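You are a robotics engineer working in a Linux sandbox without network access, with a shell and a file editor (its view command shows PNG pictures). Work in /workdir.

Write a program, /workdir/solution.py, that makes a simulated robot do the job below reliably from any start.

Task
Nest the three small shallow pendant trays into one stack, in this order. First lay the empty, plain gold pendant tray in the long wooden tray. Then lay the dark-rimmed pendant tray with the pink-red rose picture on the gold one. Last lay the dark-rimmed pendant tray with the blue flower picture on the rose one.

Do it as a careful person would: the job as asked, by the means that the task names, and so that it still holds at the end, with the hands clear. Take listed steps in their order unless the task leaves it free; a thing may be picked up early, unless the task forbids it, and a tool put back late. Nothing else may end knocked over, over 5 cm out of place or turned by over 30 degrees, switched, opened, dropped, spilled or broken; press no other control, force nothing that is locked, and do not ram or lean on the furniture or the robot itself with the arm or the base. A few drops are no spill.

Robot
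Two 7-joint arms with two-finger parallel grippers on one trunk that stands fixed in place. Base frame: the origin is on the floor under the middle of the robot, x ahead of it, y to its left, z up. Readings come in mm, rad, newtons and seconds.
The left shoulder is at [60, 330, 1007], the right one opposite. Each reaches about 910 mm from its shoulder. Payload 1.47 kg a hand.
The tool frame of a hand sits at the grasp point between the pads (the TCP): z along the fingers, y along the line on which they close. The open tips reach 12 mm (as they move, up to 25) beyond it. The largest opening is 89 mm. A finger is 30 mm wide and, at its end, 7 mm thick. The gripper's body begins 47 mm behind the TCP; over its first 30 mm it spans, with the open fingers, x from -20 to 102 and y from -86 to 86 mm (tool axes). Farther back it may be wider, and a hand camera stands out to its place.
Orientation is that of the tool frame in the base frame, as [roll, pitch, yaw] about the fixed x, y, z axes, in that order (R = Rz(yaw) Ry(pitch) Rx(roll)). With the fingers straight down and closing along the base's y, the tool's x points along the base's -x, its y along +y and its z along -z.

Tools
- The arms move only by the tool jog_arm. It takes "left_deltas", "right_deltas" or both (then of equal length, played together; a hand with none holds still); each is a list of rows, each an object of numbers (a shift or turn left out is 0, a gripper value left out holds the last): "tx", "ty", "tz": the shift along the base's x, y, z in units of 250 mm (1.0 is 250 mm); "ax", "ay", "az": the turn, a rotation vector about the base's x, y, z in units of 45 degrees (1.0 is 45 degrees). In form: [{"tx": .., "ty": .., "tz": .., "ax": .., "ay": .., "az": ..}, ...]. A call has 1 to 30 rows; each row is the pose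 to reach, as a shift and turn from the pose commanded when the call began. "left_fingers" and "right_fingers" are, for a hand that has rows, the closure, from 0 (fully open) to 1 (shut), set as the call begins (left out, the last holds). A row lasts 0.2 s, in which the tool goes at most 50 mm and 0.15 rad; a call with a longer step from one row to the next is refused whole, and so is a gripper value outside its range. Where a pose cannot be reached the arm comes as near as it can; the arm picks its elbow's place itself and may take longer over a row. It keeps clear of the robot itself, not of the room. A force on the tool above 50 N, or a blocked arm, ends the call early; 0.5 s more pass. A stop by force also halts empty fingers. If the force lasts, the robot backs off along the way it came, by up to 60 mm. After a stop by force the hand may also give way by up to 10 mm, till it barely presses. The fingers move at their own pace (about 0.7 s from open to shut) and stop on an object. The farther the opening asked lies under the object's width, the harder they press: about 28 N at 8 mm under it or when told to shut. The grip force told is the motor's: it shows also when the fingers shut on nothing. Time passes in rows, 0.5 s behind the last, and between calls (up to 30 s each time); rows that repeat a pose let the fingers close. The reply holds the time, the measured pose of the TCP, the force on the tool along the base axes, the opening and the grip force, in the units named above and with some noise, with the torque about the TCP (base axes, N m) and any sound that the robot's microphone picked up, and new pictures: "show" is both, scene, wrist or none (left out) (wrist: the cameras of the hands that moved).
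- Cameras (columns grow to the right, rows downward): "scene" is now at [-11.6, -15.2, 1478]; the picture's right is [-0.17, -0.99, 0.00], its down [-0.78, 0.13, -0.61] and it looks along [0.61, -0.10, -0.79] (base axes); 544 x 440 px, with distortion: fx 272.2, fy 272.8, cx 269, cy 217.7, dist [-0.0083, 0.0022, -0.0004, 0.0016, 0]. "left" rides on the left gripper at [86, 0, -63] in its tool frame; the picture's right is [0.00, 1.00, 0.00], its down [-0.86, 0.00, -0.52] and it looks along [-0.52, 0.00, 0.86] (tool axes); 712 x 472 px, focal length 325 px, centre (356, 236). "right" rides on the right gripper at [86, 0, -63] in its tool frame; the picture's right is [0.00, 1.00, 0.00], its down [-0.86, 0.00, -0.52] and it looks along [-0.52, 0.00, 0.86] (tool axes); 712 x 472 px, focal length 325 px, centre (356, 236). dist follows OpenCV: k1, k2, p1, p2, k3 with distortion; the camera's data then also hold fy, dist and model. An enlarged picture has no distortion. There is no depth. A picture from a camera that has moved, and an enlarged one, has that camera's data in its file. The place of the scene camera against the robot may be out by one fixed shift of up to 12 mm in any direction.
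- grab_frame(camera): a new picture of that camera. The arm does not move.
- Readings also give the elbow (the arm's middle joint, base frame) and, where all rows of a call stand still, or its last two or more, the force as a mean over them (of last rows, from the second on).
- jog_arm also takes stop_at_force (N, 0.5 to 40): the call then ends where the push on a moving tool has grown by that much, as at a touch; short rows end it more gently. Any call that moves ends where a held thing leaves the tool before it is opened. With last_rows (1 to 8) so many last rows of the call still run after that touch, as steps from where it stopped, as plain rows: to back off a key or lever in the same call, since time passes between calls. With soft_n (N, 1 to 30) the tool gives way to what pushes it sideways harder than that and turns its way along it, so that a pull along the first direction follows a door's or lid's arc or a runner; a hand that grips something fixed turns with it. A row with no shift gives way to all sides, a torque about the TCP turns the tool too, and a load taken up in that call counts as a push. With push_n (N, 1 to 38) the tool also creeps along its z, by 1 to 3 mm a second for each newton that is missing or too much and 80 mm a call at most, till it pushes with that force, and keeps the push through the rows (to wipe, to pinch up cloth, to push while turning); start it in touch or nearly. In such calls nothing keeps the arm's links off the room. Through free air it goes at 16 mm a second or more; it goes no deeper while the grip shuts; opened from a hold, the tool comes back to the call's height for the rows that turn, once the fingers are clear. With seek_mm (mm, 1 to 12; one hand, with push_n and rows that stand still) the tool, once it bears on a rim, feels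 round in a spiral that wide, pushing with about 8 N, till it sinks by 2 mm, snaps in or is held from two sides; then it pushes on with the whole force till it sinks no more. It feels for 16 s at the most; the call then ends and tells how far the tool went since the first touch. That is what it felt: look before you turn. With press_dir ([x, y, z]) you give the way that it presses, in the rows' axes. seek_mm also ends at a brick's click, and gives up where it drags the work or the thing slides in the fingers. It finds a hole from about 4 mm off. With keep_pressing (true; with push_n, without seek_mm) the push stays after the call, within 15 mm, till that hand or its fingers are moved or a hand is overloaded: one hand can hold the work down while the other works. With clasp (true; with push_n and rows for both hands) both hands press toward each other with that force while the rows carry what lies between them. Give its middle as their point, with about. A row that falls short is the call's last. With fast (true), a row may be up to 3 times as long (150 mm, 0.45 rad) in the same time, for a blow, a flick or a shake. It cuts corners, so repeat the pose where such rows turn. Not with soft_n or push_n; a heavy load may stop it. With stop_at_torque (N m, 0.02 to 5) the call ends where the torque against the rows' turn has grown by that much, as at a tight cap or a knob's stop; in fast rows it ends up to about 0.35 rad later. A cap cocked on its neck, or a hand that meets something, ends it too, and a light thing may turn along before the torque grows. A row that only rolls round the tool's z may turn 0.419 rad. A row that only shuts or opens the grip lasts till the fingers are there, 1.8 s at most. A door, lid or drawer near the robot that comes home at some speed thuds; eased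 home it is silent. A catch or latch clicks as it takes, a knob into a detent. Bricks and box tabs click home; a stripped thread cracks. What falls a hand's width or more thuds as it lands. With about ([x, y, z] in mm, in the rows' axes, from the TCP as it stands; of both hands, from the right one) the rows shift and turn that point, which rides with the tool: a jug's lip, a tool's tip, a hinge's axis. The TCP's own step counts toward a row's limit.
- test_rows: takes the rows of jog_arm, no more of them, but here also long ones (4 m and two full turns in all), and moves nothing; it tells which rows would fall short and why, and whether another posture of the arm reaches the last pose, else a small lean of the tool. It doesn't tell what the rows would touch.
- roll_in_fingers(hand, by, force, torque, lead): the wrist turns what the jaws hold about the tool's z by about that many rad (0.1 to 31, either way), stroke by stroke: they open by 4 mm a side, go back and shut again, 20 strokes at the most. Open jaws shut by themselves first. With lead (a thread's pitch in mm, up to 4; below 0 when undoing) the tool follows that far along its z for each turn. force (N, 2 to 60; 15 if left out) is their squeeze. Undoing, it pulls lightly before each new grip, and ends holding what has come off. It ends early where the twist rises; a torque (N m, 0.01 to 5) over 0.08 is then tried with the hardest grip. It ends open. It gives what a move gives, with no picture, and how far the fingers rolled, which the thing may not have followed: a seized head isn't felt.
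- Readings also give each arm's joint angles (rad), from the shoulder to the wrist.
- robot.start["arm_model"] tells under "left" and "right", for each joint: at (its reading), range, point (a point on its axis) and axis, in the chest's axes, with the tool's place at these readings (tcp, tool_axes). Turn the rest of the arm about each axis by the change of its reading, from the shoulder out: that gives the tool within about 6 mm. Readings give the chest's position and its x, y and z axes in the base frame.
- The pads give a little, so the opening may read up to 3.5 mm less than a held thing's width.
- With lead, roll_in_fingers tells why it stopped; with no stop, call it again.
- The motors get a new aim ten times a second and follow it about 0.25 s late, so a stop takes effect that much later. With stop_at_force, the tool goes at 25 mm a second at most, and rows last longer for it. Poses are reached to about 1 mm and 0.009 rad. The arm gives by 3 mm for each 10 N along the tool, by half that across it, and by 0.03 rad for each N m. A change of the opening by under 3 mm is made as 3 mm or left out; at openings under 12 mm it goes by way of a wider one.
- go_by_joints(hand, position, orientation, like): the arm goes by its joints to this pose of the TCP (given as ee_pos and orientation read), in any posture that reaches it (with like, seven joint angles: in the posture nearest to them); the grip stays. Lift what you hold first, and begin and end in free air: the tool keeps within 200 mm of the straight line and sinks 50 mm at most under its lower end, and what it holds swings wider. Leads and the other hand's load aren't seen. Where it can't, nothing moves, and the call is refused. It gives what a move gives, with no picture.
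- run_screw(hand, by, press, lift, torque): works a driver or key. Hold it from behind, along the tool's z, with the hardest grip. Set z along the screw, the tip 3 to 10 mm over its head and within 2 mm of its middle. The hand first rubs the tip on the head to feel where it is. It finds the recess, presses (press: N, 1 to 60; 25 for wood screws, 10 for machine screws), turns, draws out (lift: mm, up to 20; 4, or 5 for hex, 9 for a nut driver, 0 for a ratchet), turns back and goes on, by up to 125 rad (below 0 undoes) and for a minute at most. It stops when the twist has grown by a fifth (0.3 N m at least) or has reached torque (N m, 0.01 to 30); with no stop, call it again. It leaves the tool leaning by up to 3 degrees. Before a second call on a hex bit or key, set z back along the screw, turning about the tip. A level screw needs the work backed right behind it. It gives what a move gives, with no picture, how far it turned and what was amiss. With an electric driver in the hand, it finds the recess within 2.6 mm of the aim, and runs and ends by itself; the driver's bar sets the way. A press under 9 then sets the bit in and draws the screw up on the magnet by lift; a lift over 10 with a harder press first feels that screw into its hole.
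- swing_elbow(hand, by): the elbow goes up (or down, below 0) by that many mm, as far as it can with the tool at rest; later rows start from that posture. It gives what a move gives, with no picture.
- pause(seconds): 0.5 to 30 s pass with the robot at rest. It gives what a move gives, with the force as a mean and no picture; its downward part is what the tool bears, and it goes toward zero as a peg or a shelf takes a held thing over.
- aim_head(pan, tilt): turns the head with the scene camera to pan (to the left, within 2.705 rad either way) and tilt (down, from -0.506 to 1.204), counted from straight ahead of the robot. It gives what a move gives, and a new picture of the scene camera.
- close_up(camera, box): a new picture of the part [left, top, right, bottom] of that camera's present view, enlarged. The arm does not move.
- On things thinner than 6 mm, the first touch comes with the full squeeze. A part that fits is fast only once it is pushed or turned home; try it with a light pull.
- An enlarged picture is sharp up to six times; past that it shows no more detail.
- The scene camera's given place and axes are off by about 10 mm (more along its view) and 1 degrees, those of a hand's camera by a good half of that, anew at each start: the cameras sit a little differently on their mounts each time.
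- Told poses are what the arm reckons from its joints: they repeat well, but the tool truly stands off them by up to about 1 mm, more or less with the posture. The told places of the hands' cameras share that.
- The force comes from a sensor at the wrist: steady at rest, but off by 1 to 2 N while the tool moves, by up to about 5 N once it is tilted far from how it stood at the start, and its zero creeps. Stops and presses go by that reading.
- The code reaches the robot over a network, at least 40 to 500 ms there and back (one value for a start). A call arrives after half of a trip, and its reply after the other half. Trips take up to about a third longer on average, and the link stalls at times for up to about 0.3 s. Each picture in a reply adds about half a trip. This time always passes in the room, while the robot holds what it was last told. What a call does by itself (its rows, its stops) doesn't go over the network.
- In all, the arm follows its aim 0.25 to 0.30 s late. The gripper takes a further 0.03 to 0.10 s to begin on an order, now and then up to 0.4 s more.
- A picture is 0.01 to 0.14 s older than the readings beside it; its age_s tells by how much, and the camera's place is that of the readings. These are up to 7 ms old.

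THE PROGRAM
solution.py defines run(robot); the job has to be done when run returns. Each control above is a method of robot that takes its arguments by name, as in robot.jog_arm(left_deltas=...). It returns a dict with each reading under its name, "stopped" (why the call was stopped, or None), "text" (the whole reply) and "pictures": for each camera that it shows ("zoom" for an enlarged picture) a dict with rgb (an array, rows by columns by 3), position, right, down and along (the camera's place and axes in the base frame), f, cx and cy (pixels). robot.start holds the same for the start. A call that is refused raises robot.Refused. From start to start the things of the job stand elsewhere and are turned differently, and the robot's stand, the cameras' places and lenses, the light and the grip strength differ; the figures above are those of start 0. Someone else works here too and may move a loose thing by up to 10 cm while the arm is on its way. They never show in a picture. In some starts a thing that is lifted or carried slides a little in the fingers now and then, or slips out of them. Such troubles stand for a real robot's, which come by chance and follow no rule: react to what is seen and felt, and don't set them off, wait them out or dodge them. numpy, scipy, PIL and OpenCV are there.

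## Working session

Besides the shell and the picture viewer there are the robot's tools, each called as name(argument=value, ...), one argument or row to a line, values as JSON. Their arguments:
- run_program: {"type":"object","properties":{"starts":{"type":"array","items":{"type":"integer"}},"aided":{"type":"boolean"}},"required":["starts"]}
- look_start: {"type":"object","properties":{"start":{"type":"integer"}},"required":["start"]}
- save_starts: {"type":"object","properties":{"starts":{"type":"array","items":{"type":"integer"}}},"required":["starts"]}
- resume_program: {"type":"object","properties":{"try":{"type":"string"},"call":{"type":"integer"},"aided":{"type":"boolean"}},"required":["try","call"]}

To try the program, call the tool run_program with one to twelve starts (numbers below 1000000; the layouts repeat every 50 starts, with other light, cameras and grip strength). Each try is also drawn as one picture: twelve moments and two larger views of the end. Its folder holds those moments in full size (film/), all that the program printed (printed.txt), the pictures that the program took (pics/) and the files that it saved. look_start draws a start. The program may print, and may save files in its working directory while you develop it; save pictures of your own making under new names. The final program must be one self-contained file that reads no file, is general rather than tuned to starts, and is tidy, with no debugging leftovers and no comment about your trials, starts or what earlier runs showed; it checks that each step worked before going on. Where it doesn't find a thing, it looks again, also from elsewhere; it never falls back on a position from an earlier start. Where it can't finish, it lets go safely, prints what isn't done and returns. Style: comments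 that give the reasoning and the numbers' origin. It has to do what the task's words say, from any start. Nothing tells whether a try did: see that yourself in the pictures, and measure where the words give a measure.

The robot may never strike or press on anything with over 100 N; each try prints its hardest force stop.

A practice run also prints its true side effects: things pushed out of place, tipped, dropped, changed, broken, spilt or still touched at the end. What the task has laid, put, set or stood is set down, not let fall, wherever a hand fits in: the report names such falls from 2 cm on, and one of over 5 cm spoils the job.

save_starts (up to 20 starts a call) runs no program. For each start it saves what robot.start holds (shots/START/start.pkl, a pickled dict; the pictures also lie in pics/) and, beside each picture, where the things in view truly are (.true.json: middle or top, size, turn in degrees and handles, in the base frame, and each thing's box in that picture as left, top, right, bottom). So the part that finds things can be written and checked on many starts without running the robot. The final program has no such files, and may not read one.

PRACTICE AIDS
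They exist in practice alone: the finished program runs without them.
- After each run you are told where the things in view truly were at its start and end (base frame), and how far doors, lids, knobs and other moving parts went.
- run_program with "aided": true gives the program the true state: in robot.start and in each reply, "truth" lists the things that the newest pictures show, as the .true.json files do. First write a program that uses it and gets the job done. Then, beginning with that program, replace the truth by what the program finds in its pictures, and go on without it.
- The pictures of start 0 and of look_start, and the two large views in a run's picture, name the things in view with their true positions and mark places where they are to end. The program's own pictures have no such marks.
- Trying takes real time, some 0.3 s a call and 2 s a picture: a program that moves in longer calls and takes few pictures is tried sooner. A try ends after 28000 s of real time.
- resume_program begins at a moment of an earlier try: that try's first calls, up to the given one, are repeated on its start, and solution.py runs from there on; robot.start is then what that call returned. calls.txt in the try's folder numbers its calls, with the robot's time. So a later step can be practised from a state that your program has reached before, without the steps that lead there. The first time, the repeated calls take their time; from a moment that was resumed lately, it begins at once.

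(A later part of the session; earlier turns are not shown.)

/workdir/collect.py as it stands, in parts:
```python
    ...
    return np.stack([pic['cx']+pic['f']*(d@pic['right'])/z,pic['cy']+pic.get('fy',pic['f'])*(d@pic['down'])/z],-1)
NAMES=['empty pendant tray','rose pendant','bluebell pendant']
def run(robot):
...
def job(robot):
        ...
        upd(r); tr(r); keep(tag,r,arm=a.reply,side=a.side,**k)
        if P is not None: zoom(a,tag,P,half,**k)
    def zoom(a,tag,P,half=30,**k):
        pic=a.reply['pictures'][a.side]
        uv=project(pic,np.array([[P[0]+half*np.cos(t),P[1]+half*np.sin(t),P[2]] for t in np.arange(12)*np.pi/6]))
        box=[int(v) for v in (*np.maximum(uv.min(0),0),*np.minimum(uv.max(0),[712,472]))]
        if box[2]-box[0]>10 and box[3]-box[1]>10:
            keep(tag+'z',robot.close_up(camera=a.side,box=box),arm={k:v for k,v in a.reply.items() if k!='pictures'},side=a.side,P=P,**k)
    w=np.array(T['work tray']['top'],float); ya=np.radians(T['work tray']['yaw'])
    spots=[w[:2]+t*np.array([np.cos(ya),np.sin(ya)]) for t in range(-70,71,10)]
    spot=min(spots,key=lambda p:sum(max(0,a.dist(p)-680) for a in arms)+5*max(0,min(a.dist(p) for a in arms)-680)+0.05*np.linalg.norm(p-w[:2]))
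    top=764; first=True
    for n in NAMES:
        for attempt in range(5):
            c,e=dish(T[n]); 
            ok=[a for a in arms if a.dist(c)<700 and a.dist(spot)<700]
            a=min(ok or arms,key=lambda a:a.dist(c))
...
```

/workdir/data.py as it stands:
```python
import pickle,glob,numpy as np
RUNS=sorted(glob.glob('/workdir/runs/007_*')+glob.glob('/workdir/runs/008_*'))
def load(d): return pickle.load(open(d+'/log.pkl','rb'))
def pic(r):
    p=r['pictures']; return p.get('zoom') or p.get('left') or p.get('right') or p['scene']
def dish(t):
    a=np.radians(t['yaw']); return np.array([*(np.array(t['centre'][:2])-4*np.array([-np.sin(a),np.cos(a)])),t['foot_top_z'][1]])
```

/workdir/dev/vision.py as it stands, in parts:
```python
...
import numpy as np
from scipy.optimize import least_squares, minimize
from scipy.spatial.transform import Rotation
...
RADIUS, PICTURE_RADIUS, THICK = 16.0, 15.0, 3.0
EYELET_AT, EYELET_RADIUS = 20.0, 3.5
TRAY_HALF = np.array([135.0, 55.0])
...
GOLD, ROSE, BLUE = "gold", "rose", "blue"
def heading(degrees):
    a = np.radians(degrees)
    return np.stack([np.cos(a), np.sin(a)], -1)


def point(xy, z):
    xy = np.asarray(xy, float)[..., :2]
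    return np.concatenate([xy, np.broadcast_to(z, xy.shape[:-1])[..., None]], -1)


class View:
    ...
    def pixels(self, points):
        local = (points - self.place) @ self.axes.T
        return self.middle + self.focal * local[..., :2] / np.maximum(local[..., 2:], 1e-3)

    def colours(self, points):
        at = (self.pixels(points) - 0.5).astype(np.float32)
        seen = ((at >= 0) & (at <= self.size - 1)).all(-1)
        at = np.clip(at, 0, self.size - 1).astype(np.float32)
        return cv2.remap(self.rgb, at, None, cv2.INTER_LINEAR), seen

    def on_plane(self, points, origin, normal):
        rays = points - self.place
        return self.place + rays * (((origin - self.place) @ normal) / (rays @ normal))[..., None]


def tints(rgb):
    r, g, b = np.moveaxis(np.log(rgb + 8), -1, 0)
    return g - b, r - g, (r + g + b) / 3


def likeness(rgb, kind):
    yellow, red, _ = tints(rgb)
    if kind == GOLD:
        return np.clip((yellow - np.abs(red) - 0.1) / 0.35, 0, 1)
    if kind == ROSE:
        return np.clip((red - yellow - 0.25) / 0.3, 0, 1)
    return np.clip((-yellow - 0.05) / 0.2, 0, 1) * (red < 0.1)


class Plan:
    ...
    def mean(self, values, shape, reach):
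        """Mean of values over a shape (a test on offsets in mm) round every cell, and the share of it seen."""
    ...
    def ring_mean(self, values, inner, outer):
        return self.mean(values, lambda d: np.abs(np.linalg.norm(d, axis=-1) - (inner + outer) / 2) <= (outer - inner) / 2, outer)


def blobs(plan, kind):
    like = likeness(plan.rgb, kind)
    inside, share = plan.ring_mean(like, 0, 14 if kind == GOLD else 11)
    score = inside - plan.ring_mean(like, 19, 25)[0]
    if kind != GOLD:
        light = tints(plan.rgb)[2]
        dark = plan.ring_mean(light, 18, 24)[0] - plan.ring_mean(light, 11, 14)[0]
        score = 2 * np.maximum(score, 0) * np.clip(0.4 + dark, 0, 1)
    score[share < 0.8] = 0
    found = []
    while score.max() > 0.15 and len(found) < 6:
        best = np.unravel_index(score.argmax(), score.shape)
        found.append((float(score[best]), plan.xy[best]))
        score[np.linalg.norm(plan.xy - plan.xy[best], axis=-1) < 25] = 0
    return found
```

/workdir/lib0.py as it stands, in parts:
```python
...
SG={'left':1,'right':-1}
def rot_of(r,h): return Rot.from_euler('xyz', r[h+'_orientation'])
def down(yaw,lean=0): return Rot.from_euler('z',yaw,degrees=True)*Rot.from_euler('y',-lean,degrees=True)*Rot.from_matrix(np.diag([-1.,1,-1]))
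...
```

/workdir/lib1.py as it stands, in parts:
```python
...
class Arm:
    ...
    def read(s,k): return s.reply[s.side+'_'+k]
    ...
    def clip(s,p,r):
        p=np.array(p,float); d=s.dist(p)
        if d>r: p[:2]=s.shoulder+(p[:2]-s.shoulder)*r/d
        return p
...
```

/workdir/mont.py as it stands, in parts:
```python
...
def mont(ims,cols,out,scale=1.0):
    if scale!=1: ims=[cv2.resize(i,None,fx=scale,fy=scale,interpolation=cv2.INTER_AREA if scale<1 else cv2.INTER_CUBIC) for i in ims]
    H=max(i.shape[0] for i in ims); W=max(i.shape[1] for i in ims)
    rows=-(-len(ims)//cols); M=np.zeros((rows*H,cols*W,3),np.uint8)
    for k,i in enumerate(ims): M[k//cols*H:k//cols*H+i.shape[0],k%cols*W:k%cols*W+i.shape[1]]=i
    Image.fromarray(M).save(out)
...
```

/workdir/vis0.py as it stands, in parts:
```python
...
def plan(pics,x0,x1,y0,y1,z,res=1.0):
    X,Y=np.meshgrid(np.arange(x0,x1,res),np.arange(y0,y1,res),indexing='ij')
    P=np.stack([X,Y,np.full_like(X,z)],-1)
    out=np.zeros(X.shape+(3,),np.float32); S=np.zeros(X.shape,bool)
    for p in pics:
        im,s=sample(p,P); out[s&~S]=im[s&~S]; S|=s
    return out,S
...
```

View /workdir/v/a.png

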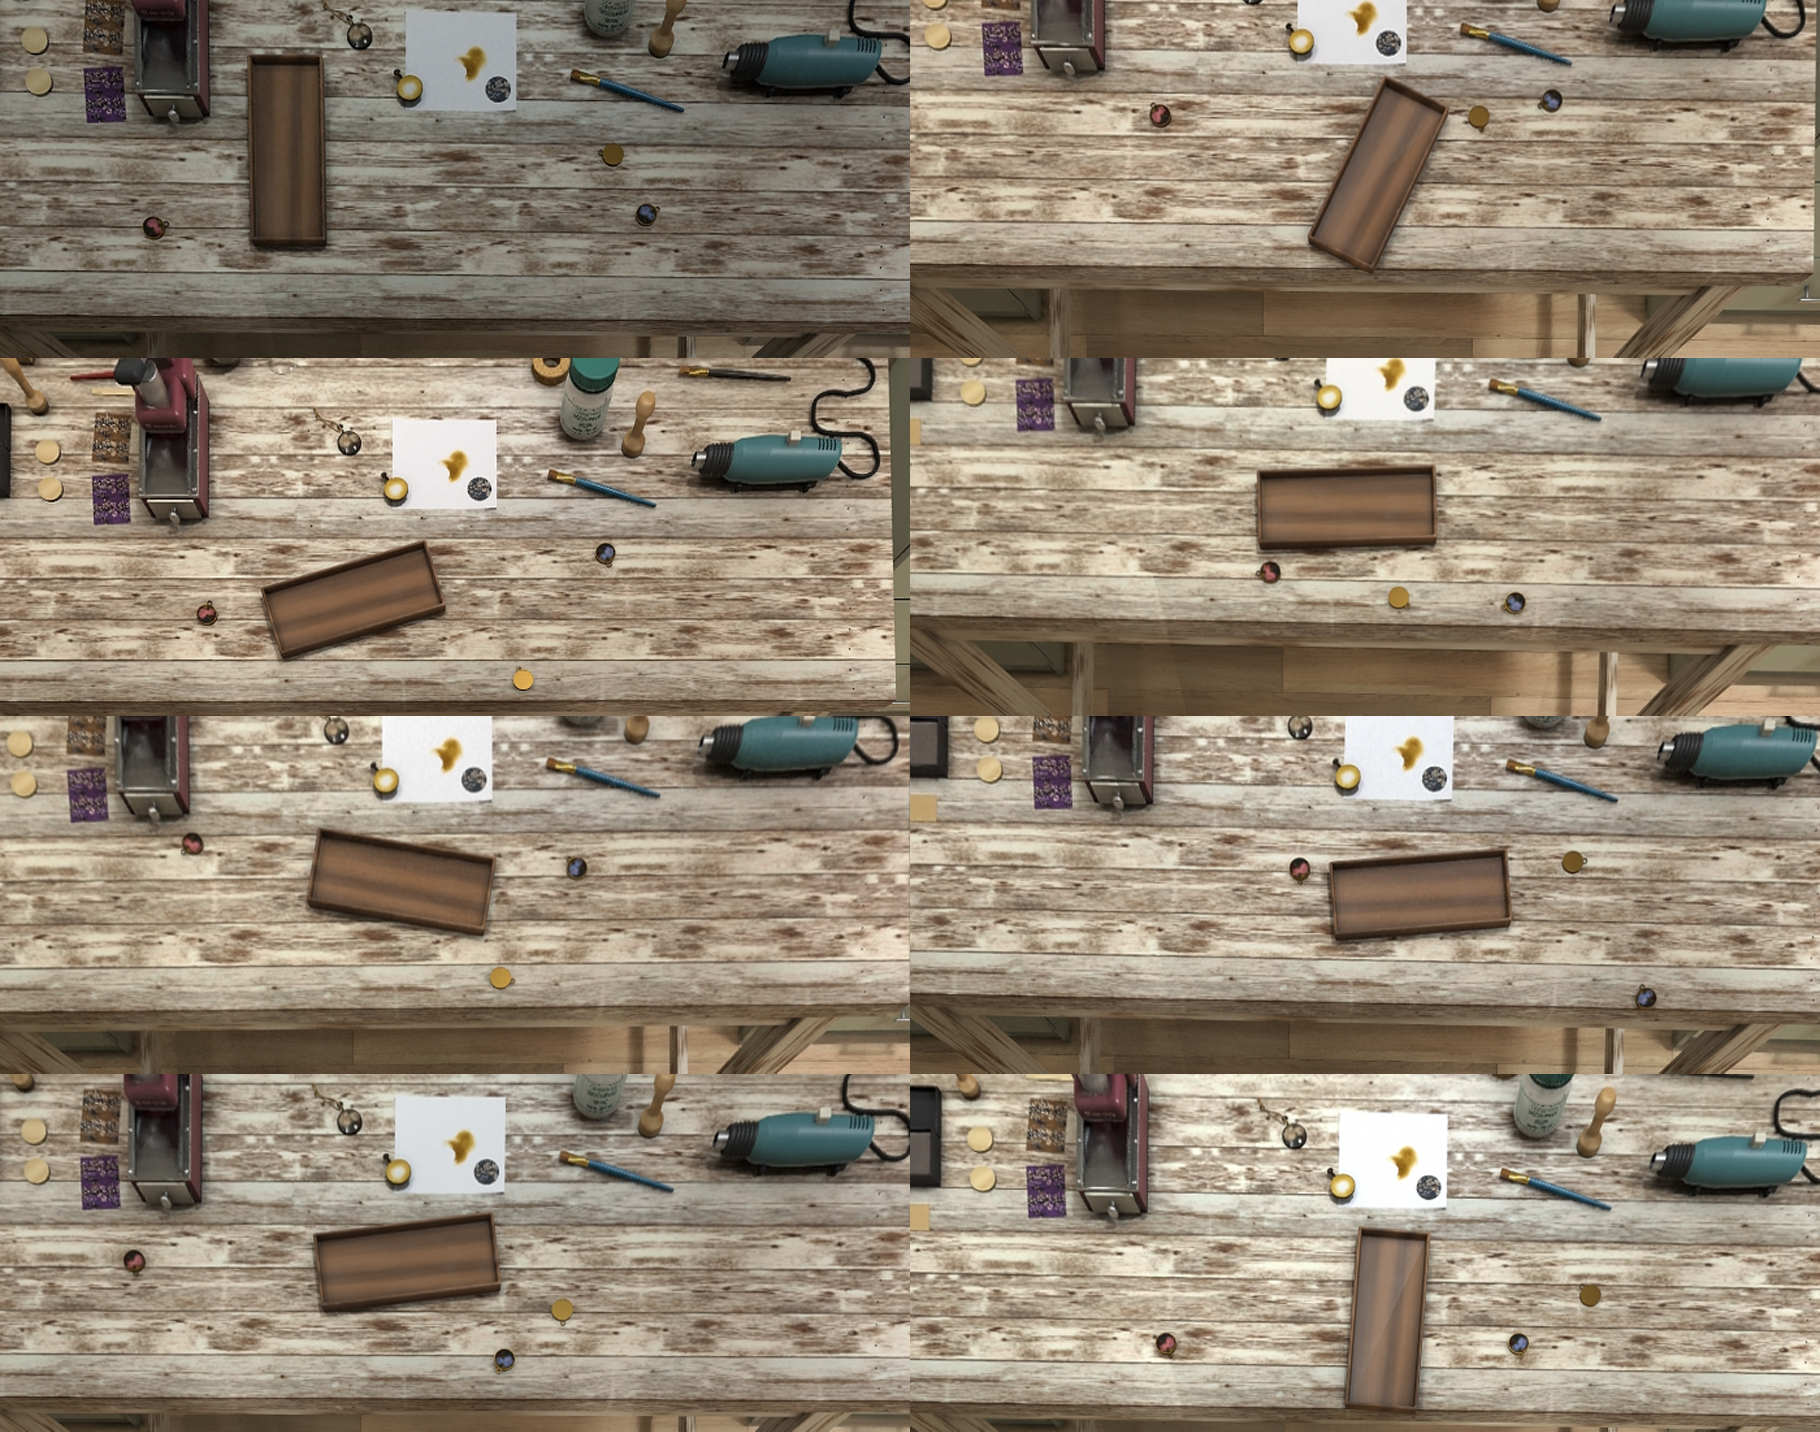

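```bash
cd /workdir && python3 - <<'E'
import re
s=open('dev/vision.py').read()
s=s.replace("return np.clip((red - yellow - 0.25) / 0.3, 0, 1)","return np.clip((red - yellow - 0.25) / 0.3, 0, 1) * (yellow > -0.35)")
s=s.replace("score = inside - plan.ring_mean(like, 19, 25)[0]","score = inside - (1 if kind == GOLD else 3) * plan.ring_mean(like, 17, 26)[0]")
s+='''

class Tray:
    def __init__(self, middle, yaw):
        self.middle, self.yaw = np.array(middle, float), yaw
        self.axes = heading(np.array([yaw, yaw + 90]))

    def outside(self, xy):
        beyond = np.abs((xy - self.middle) @ self.axes.T) - TRAY_HALF
        return np.linalg.norm(np.maximum(beyond, 0), axis=-1) + np.minimum(beyond.max(-1), 0)


def brownness(rgb):
    yellow, red, light = tints(rgb)
    return np.clip(red, 0, 0.4) - 0.15 * light


def find_tray(plan):
    brown = brownness(plan.rgb)
    best = (-1, None)
    for yaw in range(0, 180, 5):
        shape = Tray((0, 0), yaw)
        inside, share = plan.mean(brown, lambda d: np.abs(shape.outside(d) + 12) < 12, 170)
        score = (inside - plan.mean(brown, lambda d: np.abs(shape.outside(d) - 10) < 10, 170)[0]) * np.clip(share / 0.8, 0, 1)
        cell = np.unravel_index(score.argmax(), score.shape)
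        if score[cell] > best[0]:
            best = score[cell], Tray(plan.xy[cell], yaw)
    return best


def front_edge(plan):
    yellow, _, light = tints(plan.rgb)
    top = light - 2 * yellow
    best = (-9, 0, 0)
    x, y = plan.xy[..., 0], plan.xy[..., 1]
    for slope in np.arange(-0.12, 0.121, 0.005):
        row = np.round((x - slope * y - plan.low[0]) / plan.step).astype(int)
        use = plan.seen & (row >= 0) & (np.abs(y) < 450)
        profile = np.bincount(row[use], top[use]) / np.maximum(np.bincount(row[use]), 1)
        n = int(16 / plan.step)
        rise = np.convolve(profile, [1 / n] * n + [-1 / n] * n, "valid")
        k = rise[:int(350 / plan.step)].argmax()
        if rise[k] > best[0]:
            best = rise[k], plan.low[0] + (k + n) * plan.step, slope
    return best
'''
open('dev/vision.py','w').write(s)
E
cat > /tmp/t1.py <<'E'
import sys,time; sys.path[:0]=['/workdir','/workdir/dev']
from data import *; from vision import *; from mont import mont
import matplotlib; matplotlib.use('Agg'); import matplotlib.pyplot as plt
N={'gold':'empty pendant tray','rose':'rose pendant','blue':'bluebell pendant'}
ims=[]
fig,ax=plt.subplots(3,1,figsize=(12,11))
for d in RUNS:
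    L=load(d); T={t['name']:t for t in L[0][1]['truth']}
    V=[View(pic(r)) for t,r,k in L if t=='tile']
    t0=time.time()
    pl=Plan([V[1],V[0],V[2]],(400,-700),(980,700),762,2.0)
    print(d)
    for kind in N:
        c=dish(T[N[kind]])[:2] if N[kind] in T else np.zeros(2)
        print('  ',kind,[(round(s,2),*(p-c).astype(int).tolist()) for s,p in blobs(pl,kind)][:3])
    s,t=find_tray(Plan([V[1],V[0],V[2]],(400,-700),(980,700),767,4.0)); print('  tray',round(s,2),t.middle-T['work tray']['top'][:2],(t.yaw-T['work tray']['yaw']+90)%180-90)
    e=front_edge(pl); print('  edge',e)
    print(time.time()-t0)
    im=pl.rgb.astype(np.uint8).copy(); im[np.abs(pl.xy[...,0]-e[2]*pl.xy[...,1]-e[1])<1.2]=(255,0,0); im[np.abs(t.outside(pl.xy))<1.2]=(0,255,0)
    ims.append(im[::-1,::-1])
    x=pl.xy[...,0]-e[2]*pl.xy[...,1]-e[1]; use=pl.seen&(np.abs(pl.xy[...,1])<450)&(x>-100); row=((x+100)/2).astype(int)
    for a,f in zip(ax,tints(pl.rgb)): a.plot(np.arange(row[use].max()+1)*2-100,np.bincount(row[use],f[use])/np.maximum(np.bincount(row[use]),1)); a.set_xlim(-60,300)
mont(ims,2,'/workdir/v/a.png',1.1); ax[2].set_ylim(3.5,5.5); plt.savefig('/workdir/v/b.png')
E
python3 /tmp/t1.py
```

```text
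Traceback (most recent call last):
  File "/tmp/t1.py", line 3, in <module>
    import matplotlib; matplotlib.use('Agg'); import matplotlib.pyplot as plt
    ^^^^^^^^^^^^^^^^^
ModuleNotFoundError: No module named 'matplotlib'
```

```bash
cd /workdir && sed -i '/matplotlib/d;/fig,ax/d' /tmp/t1.py && sed -i 's/^    for a,f in zip(ax.*/    for f in tints(pl.rgb): print("   ",np.round(np.bincount(row[use]\/\/3,f[use])\/np.maximum(np.bincount(row[use]\/\/3),1),2)[8:30].tolist())/; s/; ax\[2\].*//' /tmp/t1.py && python3 /tmp/t1.py
```

```text
/workdir/runs/007_start1
   gold [(0.97, 25, 19), (0.78, 171, 233), (0.48, 141, 55)]
   rose [(0.83, 33, 38), (0.3, 219, -35), (0.22, 205, 128)]
   blue [(1.16, 24, 19), (0.37, 222, 77), (0.21, 188, -20)]
  tray 0.19 [47. 33.] -1.0
  edge (np.float64(0.8499465107860429), np.float64(490.0), np.float64(0.01000000000000012))
0.8211603164672852
    [0.26, 0.26, 0.26, 0.26, 0.23, 0.21, 0.21, 0.22, 0.21, 0.11, 0.1, 0.1, 0.1, 0.1, 0.09, 0.08, 0.08, 0.08, 0.08, 0.11, 0.11, 0.12]
    [0.16, 0.17, 0.17, 0.17, 0.16, 0.15, 0.15, 0.17, 0.16, 0.06, 0.05, 0.05, 0.05, 0.05, 0.04, 0.03, 0.02, 0.02, 0.01, 0.05, 0.05, 0.06]
    [4.14, 4.12, 4.1, 4.08, 4.2, 4.17, 4.09, 4.05, 4.09, 4.63, 4.68, 4.68, 4.68, 4.7, 4.78, 4.84, 4.85, 4.88, 4.9, 4.62, 4.88, 4.79]
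/workdir/runs/007_start15
   gold [(0.89, 0, 3), (0.79, 155, 179), (0.49, 127, 5)]
   rose [(0.83, 6, 10), (0.78, 176, 140), (0.41, 78, 266)]
   blue [(0.84, -2, 0), (0.23, 93, 78)]
  tray 0.16 [3. 1.] 0.0
  edge (np.float64(0.6768150267347736), np.float64(568.0), np.float64(0.01000000000000012))
0.796281099319458
    [0.3, 0.31, 0.25, 0.24, 0.25, 0.22, 0.22, 0.23, 0.21, 0.15, 0.14, 0.14, 0.15, 0.15, 0.14, 0.13, 0.13, 0.13, 0.12, 0.16, 0.16, 0.17]
    [0.22, 0.22, 0.17, 0.16, 0.18, 0.17, 0.17, 0.19, 0.18, 0.11, 0.1, 0.1, 0.11, 0.11, 0.1, 0.09, 0.09, 0.09, 0.09, 0.13, 0.12, 0.13]
    [4.39, 4.36, 4.58, 4.65, 4.54, 4.53, 4.53, 4.45, 4.57, 4.95, 4.96, 4.95, 4.95, 4.98, 5.03, 5.07, 5.09, 5.11, 5.11, 4.9, 5.05, 5.03]
/workdir/runs/008_start10
   gold [(0.98, -18, 2), (0.82, 315, 104), (0.48, 453, -267)]
   rose [(0.8, -21, -8), (0.37, 346, 145), (0.32, 126, 153)]
   blue [(0.79, -27, 3), (0.22, 80, 33)]
  tray 0.24 [-27.  -2.] -2.0
  edge (np.float64(0.8540870623498633), np.float64(454.0), np.float64(-0.004999999999999893))
0.7540309429168701
    [0.3, 0.31, 0.31, 0.31, 0.28, 0.27, 0.26, 0.27, 0.21, 0.15, 0.14, 0.15, 0.16, 0.15, 0.14, 0.13, 0.12, 0.11, 0.16, 0.15, 0.17, 0.17]
    [0.21, 0.22, 0.22, 0.22, 0.2, 0.2, 0.2, 0.22, 0.17, 0.11, 0.1, 0.1, 0.11, 0.1, 0.09, 0.08, 0.07, 0.06, 0.11, 0.1, 0.12, 0.13]
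    [4.55, 4.53, 4.51, 4.49, 4.5, 4.43, 4.37, 4.3, 4.61, 4.96, 4.99, 4.98, 4.99, 5.06, 5.12, 5.14, 5.18, 5.21, 4.92, 5.12, 5.02, 4.99]
/workdir/runs/008_start14
   gold [(0.97, 1, -31), (0.78, 351, -25), (0.41, 323, -197)]
   rose [(0.79, 3, -30), (0.39, 233, 345), (0.28, 269, 345)]
   blue [(0.85, -4, -33), (0.23, 319, -55)]
  tray 0.15 [  9. -33.] 2.0
  edge (np.float64(0.7497740047121925), np.float64(572.0), np.float64(0.02000000000000013))
0.7660133838653564
    [0.31, 0.31, 0.25, 0.25, 0.26, 0.23, 0.23, 0.24, 0.21, 0.14, 0.13, 0.13, 0.15, 0.15, 0.14, 0.14, 0.14, 0.12, 0.11, 0.14, 0.15, 0.16]
    [0.21, 0.21, 0.18, 0.17, 0.19, 0.18, 0.18, 0.19, 0.17, 0.09, 0.08, 0.08, 0.09, 0.09, 0.07, 0.07, 0.06, 0.05, 0.05, 0.09, 0.09, 0.1]
    [4.43, 4.37, 4.61, 4.67, 4.56, 4.56, 4.55, 4.49, 4.62, 5.04, 5.08, 5.07, 5.04, 5.07, 5.13, 5.17, 5.19, 5.25, 5.25, 5.05, 5.18, 5.13]
/workdir/runs/008_start2
   gold [(0.97, 13, 6), (0.8, 361, 84), (0.45, 337, -91)]
   rose [(0.77, 193, 70), (0.75, 13, 16), (0.43, 57, 192)]
   blue [(0.93, 20, 9), (0.25, 168, -4)]
  tray 0.17 [17. 10.] 0.0
  edge (np.float64(0.7274307724817002), np.float64(532.0), np.float64(-0.009999999999999898))
0.7433972358703613
    [0.29, 0.3, 0.3, 0.25, 0.25, 0.24, 0.24, 0.25, 0.21, 0.15, 0.13, 0.13, 0.14, 0.15, 0.14, 0.14, 0.13, 0.13, 0.11, 0.14, 0.14, 0.15]
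    [0.21, 0.21, 0.21, 0.16, 0.16, 0.17, 0.17, 0.18, 0.16, 0.1, 0.08, 0.08, 0.09, 0.09, 0.07, 0.07, 0.07, 0.06, 0.05, 0.09, 0.09, 0.1]
    [4.42, 4.37, 4.35, 4.65, 4.64, 4.55, 4.54, 4.49, 4.63, 5.01, 5.05, 5.05, 5.04, 5.05, 5.14, 5.17, 5.19, 5.23, 5.24, 5.03, 5.19, 5.15]
/workdir/runs/008_start3
   gold [(0.91, 14, -14), (0.81, 186, 233), (0.33, 158, 59)]
   rose [(0.84, 24, -15), (0.36, 128, 382), (0.31, 222, 256)]
   blue [(0.93, 11, -8), (0.29, 355, 147), (0.18, 341, 113)]
  tray 0.16 [ 20. -12.] -1.0
  edge (np.float64(0.7563181179623151), np.float64(540.0), np.float64(0.02000000000000013))
0.7501730918884277
    [0.28, 0.29, 0.29, 0.23, 0.24, 0.22, 0.22, 0.23, 0.19, 0.12, 0.11, 0.11, 0.12, 0.12, 0.1, 0.1, 0.09, 0.09, 0.09, 0.13, 0.13, 0.14]
    [0.2, 0.2, 0.2, 0.15, 0.16, 0.16, 0.16, 0.18, 0.15, 0.08, 0.07, 0.07, 0.07, 0.07, 0.06, 0.05, 0.05, 0.04, 0.05, 0.08, 0.08, 0.09]
    [4.45, 4.41, 4.39, 4.66, 4.61, 4.53, 4.52, 4.46, 4.64, 5.0, 5.05, 5.04, 5.03, 5.1, 5.17, 5.21, 5.23, 5.26, 5.25, 5.07, 5.19, 5.15]
/workdir/runs/008_start4
   gold [(0.98, 13, -10), (0.8, 269, 141), (0.49, 243, -34)]
   rose [(0.79, 17, 1), (0.45, 235, -54), (0.38, 107, 69)]
   blue [(1.04, 10, -8), (0.3, 308, -154)]
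  tray 0.17 [19. -5.] 3.0
  edge (np.float64(0.7357727546070626), np.float64(482.0), np.float64(1.1102230246251565e-16))
0.7319979667663574
    [0.27, 0.27, 0.27, 0.27, 0.23, 0.23, 0.23, 0.24, 0.19, 0.12, 0.11, 0.11, 0.11, 0.11, 0.1, 0.1, 0.1, 0.09, 0.08, 0.12, 0.13, 0.13]
    [0.18, 0.19, 0.19, 0.19, 0.16, 0.17, 0.18, 0.19, 0.16, 0.08, 0.07, 0.07, 0.07, 0.07, 0.06, 0.05, 0.05, 0.04, 0.04, 0.07, 0.08, 0.08]
    [4.55, 4.54, 4.52, 4.51, 4.67, 4.56, 4.53, 4.47, 4.6, 4.98, 5.01, 5.01, 5.01, 5.02, 5.12, 5.13, 5.14, 5.18, 5.19, 4.94, 5.12, 5.1]
/workdir/runs/008_start8
   gold [(0.96, -10, -7), (0.81, 199, 276), (0.43, 171, 102)]
   rose [(0.83, 2, -5), (0.59, 330, 66), (0.37, 206, 194)]
   blue [(1.05, -8, -8), (0.32, 239, -34)]
  tray 0.15 [244. 413.] 4.0
  edge (np.float64(0.6993678147262029), np.float64(466.0), np.float64(0.015000000000000124))
0.725515604019165
    [0.26, 0.26, 0.26, 0.26, 0.25, 0.23, 0.23, 0.24, 0.2, 0.13, 0.11, 0.11, 0.12, 0.11, 0.11, 0.1, 0.1, 0.1, 0.1, 0.13, 0.14, 0.15]
    [0.15, 0.16, 0.17, 0.17, 0.16, 0.15, 0.16, 0.18, 0.15, 0.09, 0.07, 0.07, 0.07, 0.07, 0.06, 0.06, 0.05, 0.05, 0.06, 0.08, 0.09, 0.09]
    [4.63, 4.6, 4.58, 4.57, 4.66, 4.66, 4.58, 4.5, 4.65, 4.99, 5.05, 5.04, 5.06, 5.11, 5.15, 5.18, 5.2, 5.23, 5.18, 5.07, 5.15, 5.12]
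```

View /workdir/v/a.png

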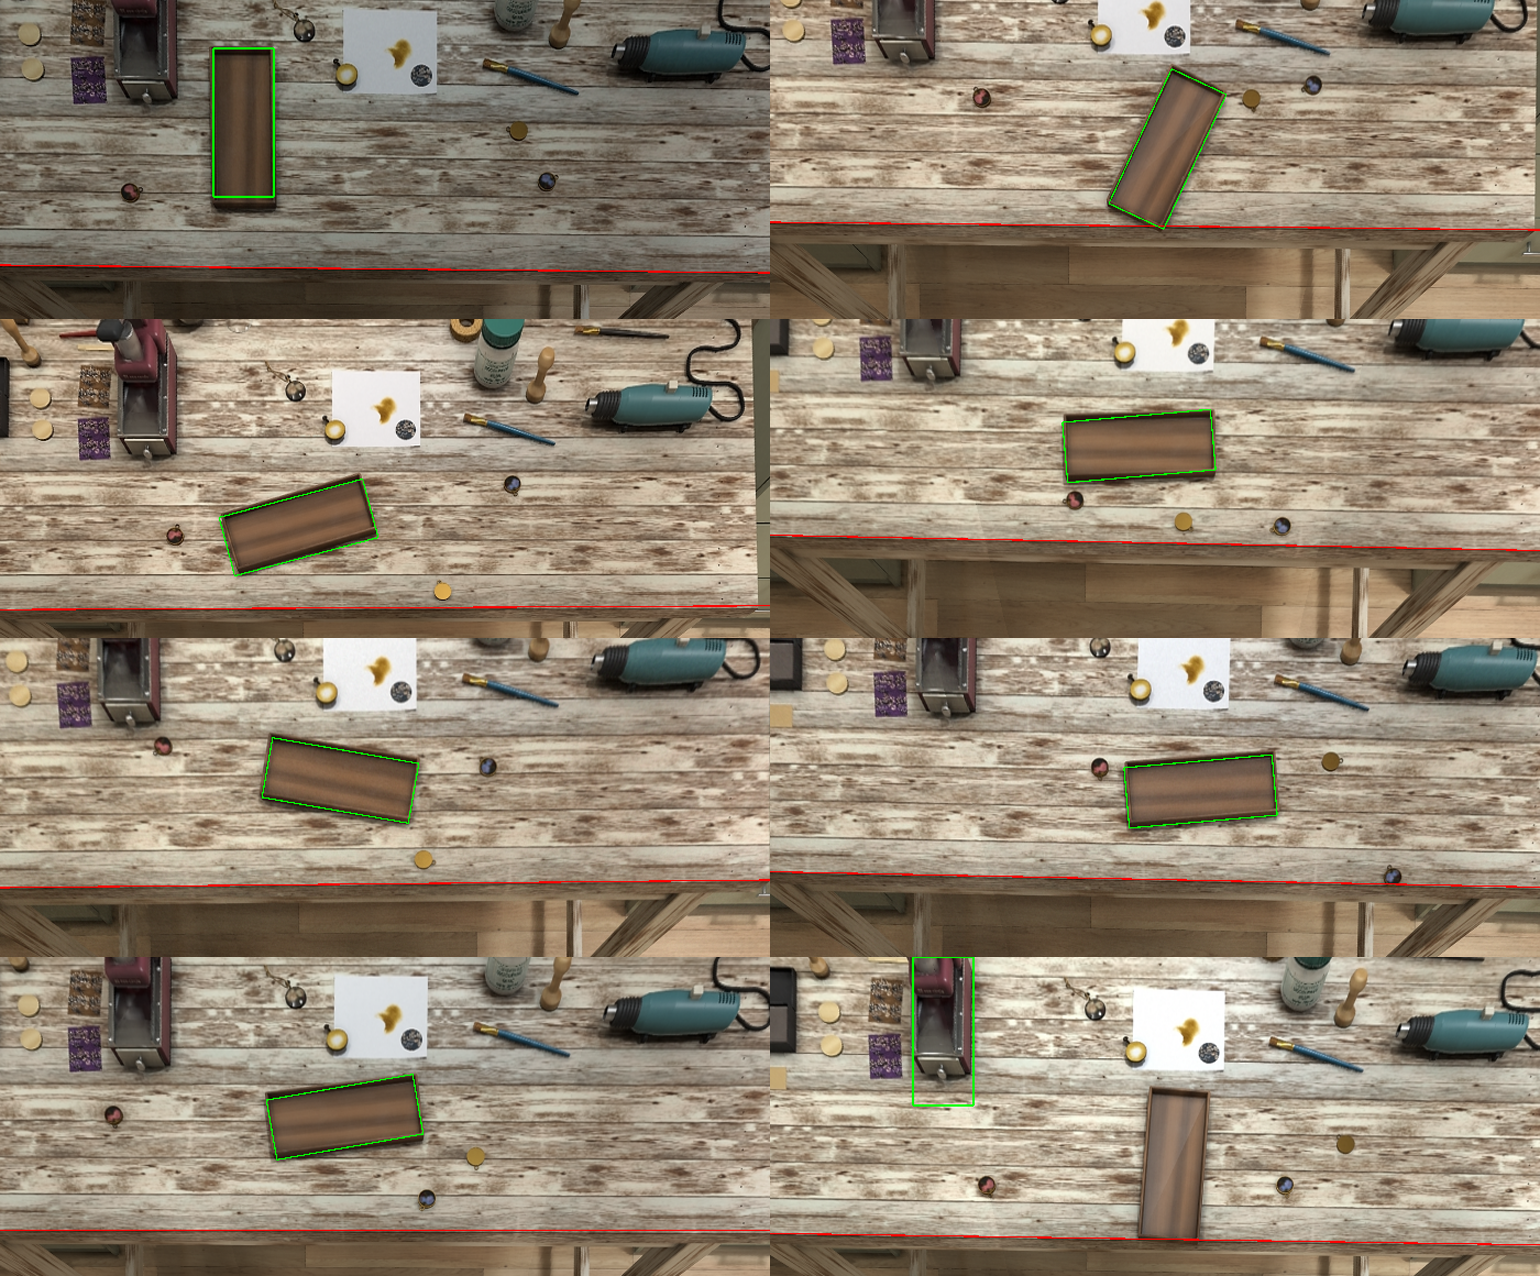

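```bash
cd /workdir && python3 - <<'E'
s=open('dev/vision.py').read()
s=s.replace("return np.clip(red, 0, 0.4) - 0.15 * light","return np.clip(np.minimum(yellow + 0.05, red), 0, 0.35) * (1 + np.clip(np.median(light) - light, 0, 0.5))")
s+='''

ANGLES = np.arange(0.0, 360.0, 4.0)


def gold_amount(rgb):
    return np.log(np.maximum(rgb[..., :2].min(-1) - rgb[..., 2], 0) + 8)


class Disc:
    """A pendant's top face."""

    def __init__(self, centre, slope=(0.0, 0.0)):
        self.centre, self.slope = np.array(centre, float), np.array(slope, float)
        self.axes = Rotation.from_rotvec([-self.slope[1], self.slope[0], 0]).as_matrix().T
        self.xy, self.top = self.centre[:2], self.centre[2]
        self.tilt = np.degrees(np.linalg.norm(self.slope))

    def at(self, offsets):
        return self.centre + offsets @ self.axes[:2]

    def polar(self, radii):
        return self.at(heading(ANGLES)[:, None] * np.asarray(radii)[:, None])

    def misfit(self, view, edges, kind):
        offsets = view.on_plane(edges, self.centre, self.axes[2]) - self.centre
        radii = np.linalg.norm(offsets, axis=1)
        if kind != GOLD:
            return radii - PICTURE_RADIUS
        sight = view.place - self.centre
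        side = np.maximum(THICK * (offsets @ sight) / radii / (sight @ self.axes[2]), 0)
        return radii - np.clip(radii, RADIUS, RADIUS + side)


def find_edges(view, disc, kind, reach, blur):
    radii = (RADIUS if kind == GOLD else PICTURE_RADIUS) + np.arange(-reach - 1, reach + 1, 0.05)
    points = disc.polar(radii)
    rgb, seen = view.colours(points)
    rgb = gaussian_filter1d(rgb, blur / 0.05, axis=1)
    if kind == GOLD:
        yellow, red, _ = tints(rgb)
        signal = -3 * np.clip(yellow - np.abs(red), 0.05, 0.5)
    else:
        signal = gold_amount(rgb) + tints(rgb)[2]
    n = int(2 * blur / 0.05)
    rise = np.roll(signal, -n, 1) - np.roll(signal, n, 1)
    rise = gaussian_filter1d(rise, blur / 0.05, axis=1) * seen
    best = 20 + rise[:, 20:-20].argmax(1)
    rays = np.arange(len(ANGLES))
    return points[rays, best], radii[best], rise[rays, best] > 0.3


def consensus(radii, strong):
    waves = np.c_[np.ones(len(ANGLES)), heading(ANGLES), heading(2 * ANGLES)]
    random = np.random.default_rng(0)
    picks = (np.arange(5) * len(ANGLES) // 5 + random.integers(0, len(ANGLES), (200, 1)) + random.integers(-5, 6, (200, 5))) % len(ANGLES)
    curves = np.linalg.solve(waves[picks], radii[picks][..., None])[..., 0] @ waves.T
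    agree = (np.abs(curves - radii) < 0.6) & strong
    return agree[agree.sum(1).argmax()]


def fit_pendant(view, kind, guess):
    disc = Disc(guess)
    pixel = np.linalg.norm(disc.centre - view.place) / view.focal[0]
    blur = float(np.clip(0.6 * pixel, 0.15, 0.45))
    for reach in (8, 5, 2.5, 2.5 if kind == GOLD else 0.8):
        edges, radii, use = find_edges(view, disc, kind, reach, blur)
        if reach > 3:
            use = consensus(radii, use)
        if use.sum() < 25:
            return None
        fit = least_squares(lambda p: np.r_[Disc(p[:3], p[3:]).misfit(view, edges[use], kind), 1.0 * p[3:], 0.002*(p[2]-guess[2])],
                            np.r_[disc.centre, disc.slope], loss="cauchy", f_scale=0.6 if reach > 3 else 0.15,
                            x_scale=[1, 1, 5, 0.1, 0.1], max_nfev=40)
        disc = Disc(fit.x[:3], fit.x[3:])
    disc.support = np.mean(use & (np.abs(disc.misfit(view, edges, kind)) < 0.15 + 0.5 * pixel))
    disc.like = likeness(view.colours(disc.polar(np.sqrt(np.arange(4, 140, 8.0))))[0], kind).mean()
    disc.edges=edges; disc.use=use
    # eyelet
    centres = heading(ANGLES)[:, None] * EYELET_AT
    round_ = heading(ANGLES[:, None] + np.arange(-100, 101, 10))
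    ring, hole, beyond = (likeness(view.colours(disc.at(centres + r * round_) - [0, 0, 0.5])[0], GOLD).mean(1) for r in (EYELET_RADIUS, 1.5, 5.5))
    score = ring - np.minimum(hole, beyond)
    disc.eyelet, disc.eyescore = ANGLES[score.argmax()], score.max()
    return disc
'''
s=s.replace("from scipy.optimize","from scipy.ndimage import gaussian_filter1d\nfrom scipy.optimize")
open('dev/vision.py','w').write(s)
E
cat > /tmp/t2.py <<'E'
import sys,time; sys.path[:0]=['/workdir','/workdir/dev']
from data import *; from vision import *; from mont import mont
K={'empty pendant tray':'gold','rose pendant':'rose','bluebell pendant':'blue'}
rng=np.random.default_rng(1)
bad=[]
for d in RUNS:
    L=load(d); rows={'left':[], 'right':[]}
    for i,(t,r,k) in enumerate(L):
        if t not in('highz','lowz','touchz','placedz','draglookz','sightz'): continue
        T={x['name']:x for x in L[i-1][1]['truth']}
        if k['name'] not in T: continue
        kind=K[k['name']]; tt=T[k['name']]; P=dish(tt); full=View(pic(L[i-1][1])); v=View(pic(r))
        b=blobs(Plan([full],P[:2]-40,P[:2]+40,P[2],1.0),kind)
        if not b: print(d,i,t,kind,'no blob'); continue
        g=point(b[0][1],P[2]); px=v.pixels(Disc(g).polar([17.]))
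        if px.min()<0 or (px>v.size).any(): continue
        t0=time.time(); D=fit_pendant(v,kind,g); dt=time.time()-t0
        if D is None: print(d,i,t,kind,'None'); bad.append(v.rgb.astype(np.uint8)); continue
        R=Rotation.from_euler('xyz',k['arm'][k['side']+'_orientation']); 
        rows[k['side']].append((i,t,kind,D,P,R,v,tt,b[0][0],dt))
    for side,rr in rows.items():
        if len(rr)<3: continue
        def res(p): return np.array([v.place+R.apply(p[:3]+Rotation.from_rotvec(p[3:]).apply(R.inv().apply(D.centre-v.place)))-P for _,_,_,D,P,R,v,*_ in rr])
        f=least_squares(lambda p:np.r_[res(p).ravel(),p[3:]*50],np.zeros(6),loss='cauchy'); E=res(f.x)
        print(d[-12:],side,len(rr),'cal',f.x[:3].round(1),np.degrees(f.x[3:]).round(2),'rms',np.sqrt((E**2).mean(0)).round(2),'min support',round(min(x[3].support for x in rr),2),'min like',round(min(x[3].like for x in rr),2),'min blob',round(min(x[8] for x in rr),2),'t',round(np.mean([x[9] for x in rr]),2))
        for e,(i,t,kind,D,P,R,v,tt,*_) in zip(E,rr):
            de=(D.eyelet-tt['yaw']-90+180)%360-180
            if np.abs(e).max()>1.5 or abs(D.tilt-tt['tilt'])>4 or (abs(de)>8 and t!='placedz') or D.support<0.75:
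                print('    ',len(bad),i,t,kind,e.round(1),'tilt',round(D.tilt),tt['tilt'],'eye',de,round(D.eyescore,2),'sup',round(D.support,2))
                im=v.rgb.astype(np.uint8).copy()
                for q,u in zip(v.pixels(D.edges),D.use): cv2.circle(im,tuple(int(a) for a in q),3,(0,255,0) if u else (255,0,0),-1)
                cv2.polylines(im,[v.pixels(D.polar([16. if kind=='gold' else 15.])).astype(np.int32)],True,(0,255,255),1)
                cv2.putText(im,str(len(bad)),(10,40),0,1.3,(255,255,0),3); bad.append(im)
if bad: mont(bad[:30],5,'/workdir/v/a.png',0.5)
E
python3 /tmp/t2.py;  python3 /tmp/t1.py | grep tray
```

```text
s/007_start1 left 18 cal [ 5.5 10.7 -1.4] [-0.01 -0.9  -0.06] rms [0.54 0.58 0.96] min support 0.8 min like 0.34 min blob 0.71 t 0.03
     0 44 highz rose [ 0.1  0.5 -1.5] tilt 1 0 eye -1.0 0.73 sup 1.0
     1 64 highz blue [ 0.3 -0.1 -2.2] tilt 1 0 eye -3.0 0.29 sup 1.0
s/007_start1 right 12 cal [ 5.   3.  -0.1] [-0.49  0.43 -0.06] rms [0.87 1.04 0.83] min support 0.63 min like 0.46 min blob 0.9 t 0.03
     2 21 sightz gold [ 0.6  2.3 -1.5] tilt 1 0 eye 1.0 0.29 sup 0.63
     3 56 lowz blue [ 1.7 -1.4 -0.4] tilt 1 0 eye 4.0 0.31 sup 1.0
     4 58 touchz blue [ 1.6 -1.5 -0. ] tilt 1 0 eye 0.0 0.38 sup 1.0
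     5 62 placedz blue [ 1.6 -0.4 -1.1] tilt 1 0 eye -3.0 0.27 sup 1.0
/workdir/runs/007_start15 57 draglookz blue no blob
/007_start15 left 10 cal [-7.6 10.8  4.9] [0.46 1.43 0.28] rms [0.47 0.17 0.6 ] min support 0.69 min like 0.13 min blob 0.43 t 0.03
     6 32 draglookz rose [ 0.7 -0.2  1.1] tilt 2 0 eye -2.0 0.84 sup 0.7
     7 37 draglookz rose [-0.6 -0.1  1. ] tilt 2 0 eye -2.0 0.85 sup 0.69
     8 42 draglookz rose [ 0.1  0.1 -0.2] tilt 0 0 eye -2.0 0.86 sup 0.71
     9 47 draglookz rose [-0.6 -0.1 -0.1] tilt 1 0 eye -2.0 0.86 sup 0.7
     10 52 draglookz rose [0.5 0.1 0.9] tilt 2 0 eye -2.0 0.83 sup 0.69
/007_start15 right 26 cal [  8.1  -1.4 -10.9] [ 0.61  0.48 -0.99] rms [0.74 0.66 0.8 ] min support 0.77 min like 0.19 min blob 0.4 t 0.03
     11 8 draglookz gold [-0.9  0.5 -0. ] tilt 2 0 eye -30.0 0.02 sup 0.77
     12 20 highz gold [-1.2  0.1  2.1] tilt 1 0 eye 1.0 0.83 sup 0.97
     13 26 sightz gold [ 0.4  2.7 -0.8] tilt 1 0 eye 0.0 0.68 sup 0.78
     14 28 placedz gold [-1.2 -0.2  1.7] tilt 1 0 eye -3.0 0.87 sup 0.97
/workdir/runs/008_start10 8 lowz gold None
/008_start10 left 15 cal [ 8.2  3.3 -9.1] [-0.24  0.36  0.07] rms [0.81 0.95 0.8 ] min support 0.74 min like 0.3 min blob 0.59 t 0.03
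     16 14 touchz gold [0.  1.8 0.6] tilt 1 0 eye -5.0 0.19 sup 0.93
     17 16 sightz gold [ 2.5  1.9 -1.8] tilt 1 0 eye 6.0 0.21 sup 0.74
     18 46 sightz blue [-0.1  0.1 -0.2] tilt 1 0 eye 175.0 0.25 sup 1.0
/008_start10 right 5 cal [-0.2 -4.6 -7.6] [ 0.21 -0.22 -0.01] rms [0.41 0.54 0.64] min support 1.0 min like 0.39 min blob 0.8 t 0.02
/008_start14 left 15 cal [-0.7 -2.9  5.1] [-0.73  0.27  0.02] rms [0.15 0.2  0.5 ] min support 1.0 min like 0.4 min blob 0.98 t 0.03
/008_start14 right 11 cal [10.2  7.6 -2.6] [0.57 1.7  0.02] rms [0.65 0.55 0.63] min support 0.92 min like 0.49 min blob 0.97 t 0.03
/workdir/runs/008_start2 52 draglookz blue no blob
s/008_start2 left 21 cal [-1.8  5.7  3. ] [ 0.4  -0.26  0.41] rms [0.49 0.6  2.35] min support 0.66 min like 0.08 min blob 0.15 t 0.03
     19 18 draglookz rose [ 0.8 -0.5  0.5] tilt 0 0 eye -6.0 0.22 sup 0.72
     20 47 sightz blue [-0.1 -0.5 -6.9] tilt 12 12 eye 0.0 0.99 sup 0.84
     21 50 highz blue [-0.2 -0.6 -7.8] tilt 13 12 eye 4.0 0.72 sup 1.0
     22 57 draglookz blue [-0.1 -1.   0.1] tilt 0 0 eye -1.0 0.36 sup 0.71
     23 62 draglookz blue [-0.4 -0.4 -0. ] tilt 0 0 eye -5.0 0.33 sup 0.66
s/008_start2 right 5 cal [ 2.7 -1.3 -1.6] [0.16 0.01 0.  ] rms [0.27 0.34 0.91] min support 1.0 min like 0.43 min blob 0.96 t 0.03
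     24 31 highz blue [ 0.   0.  -1.7] tilt 0 0 eye -1.0 0.28 sup 1.0
s/008_start3 left 4 cal [ 5.9 -2.8  2.3] [0.45 0.62 0.09] rms [0.26 0.15 0.51] min support 1.0 min like 0.46 min blob 1.02 t 0.03
s/008_start3 right 15 cal [ 6.8 -3.4 -2.3] [-0.63 -0.18 -0.13] rms [0.78 0.5  0.71] min support 0.63 min like 0.35 min blob 0.76 t 0.03
     25 12 sightz gold [ 1.9 -0.9 -1. ] tilt 1 0 eye 11.0 0.43 sup 0.63
     26 36 highz blue [ 0.9  0.7 -1.8] tilt 1 0 eye 2.0 0.24 sup 1.0
s/008_start4 left 15 cal [ 8.9  5.8 -5.8] [-0.29 -0.12 -0.04] rms [1.08 0.58 0.94] min support 0.72 min like 0.31 min blob 0.61 t 0.03
     27 22 sightz gold [ 1.5  1.5 -1. ] tilt 1 0 eye -2.0 0.64 sup 0.72
     28 26 highz rose [ 0.2 -0.3 -1.6] tilt 1 0 eye 1.0 0.93 sup 1.0
     29 28 lowz rose [ 2.1  0.  -0.6] tilt 0 0 eye 5.0 0.22 sup 1.0
     30 30 touchz rose [ 2.2 -0.1 -0.2] tilt 0 0 eye -3.0 0.22 sup 1.0
     31 36 highz blue [ 1.1  0.1 -2.1] tilt 1 0 eye -1.0 0.83 sup 1.0
s/008_start4 right 4 cal [-3.7 -0.9 13.8] [-0.59 -0.23  0.01] rms [0.29 0.54 0.09] min support 0.8 min like 0.99 min blob 0.74 t 0.03
s/008_start8 right 10 cal [ 8.8 -3.5 -7.2] [-0.53 -0.05  0.01] rms [1.35 1.45 0.69] min support 0.63 min like 0.41 min blob 0.79 t 0.03
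     32 12 sightz gold [-0.4  4.3 -0.9] tilt 2 0 eye -1.0 0.35 sup 0.63
     33 28 lowz blue [-3.3  0.6 -0.5] tilt 0 0 eye 2.0 0.16 sup 1.0
     34 30 touchz blue [-2.6  1.1  0.2] tilt 0 0 eye -6.0 0.18 sup 1.0
  tray 0.2 [47. 33.] -1.0
  tray 0.17 [3. 1.] 0.0
  tray 0.24 [-23.  -6.] -2.0
  tray 0.16 [  5. -33.] 2.0
  tray 0.19 [17. 10.] 0.0
  tray 0.16 [ 20. -12.] -1.0
  tray 0.18 [15. -5.] -2.0
  tray 0.15 [ 0. -7.] -1.0
```

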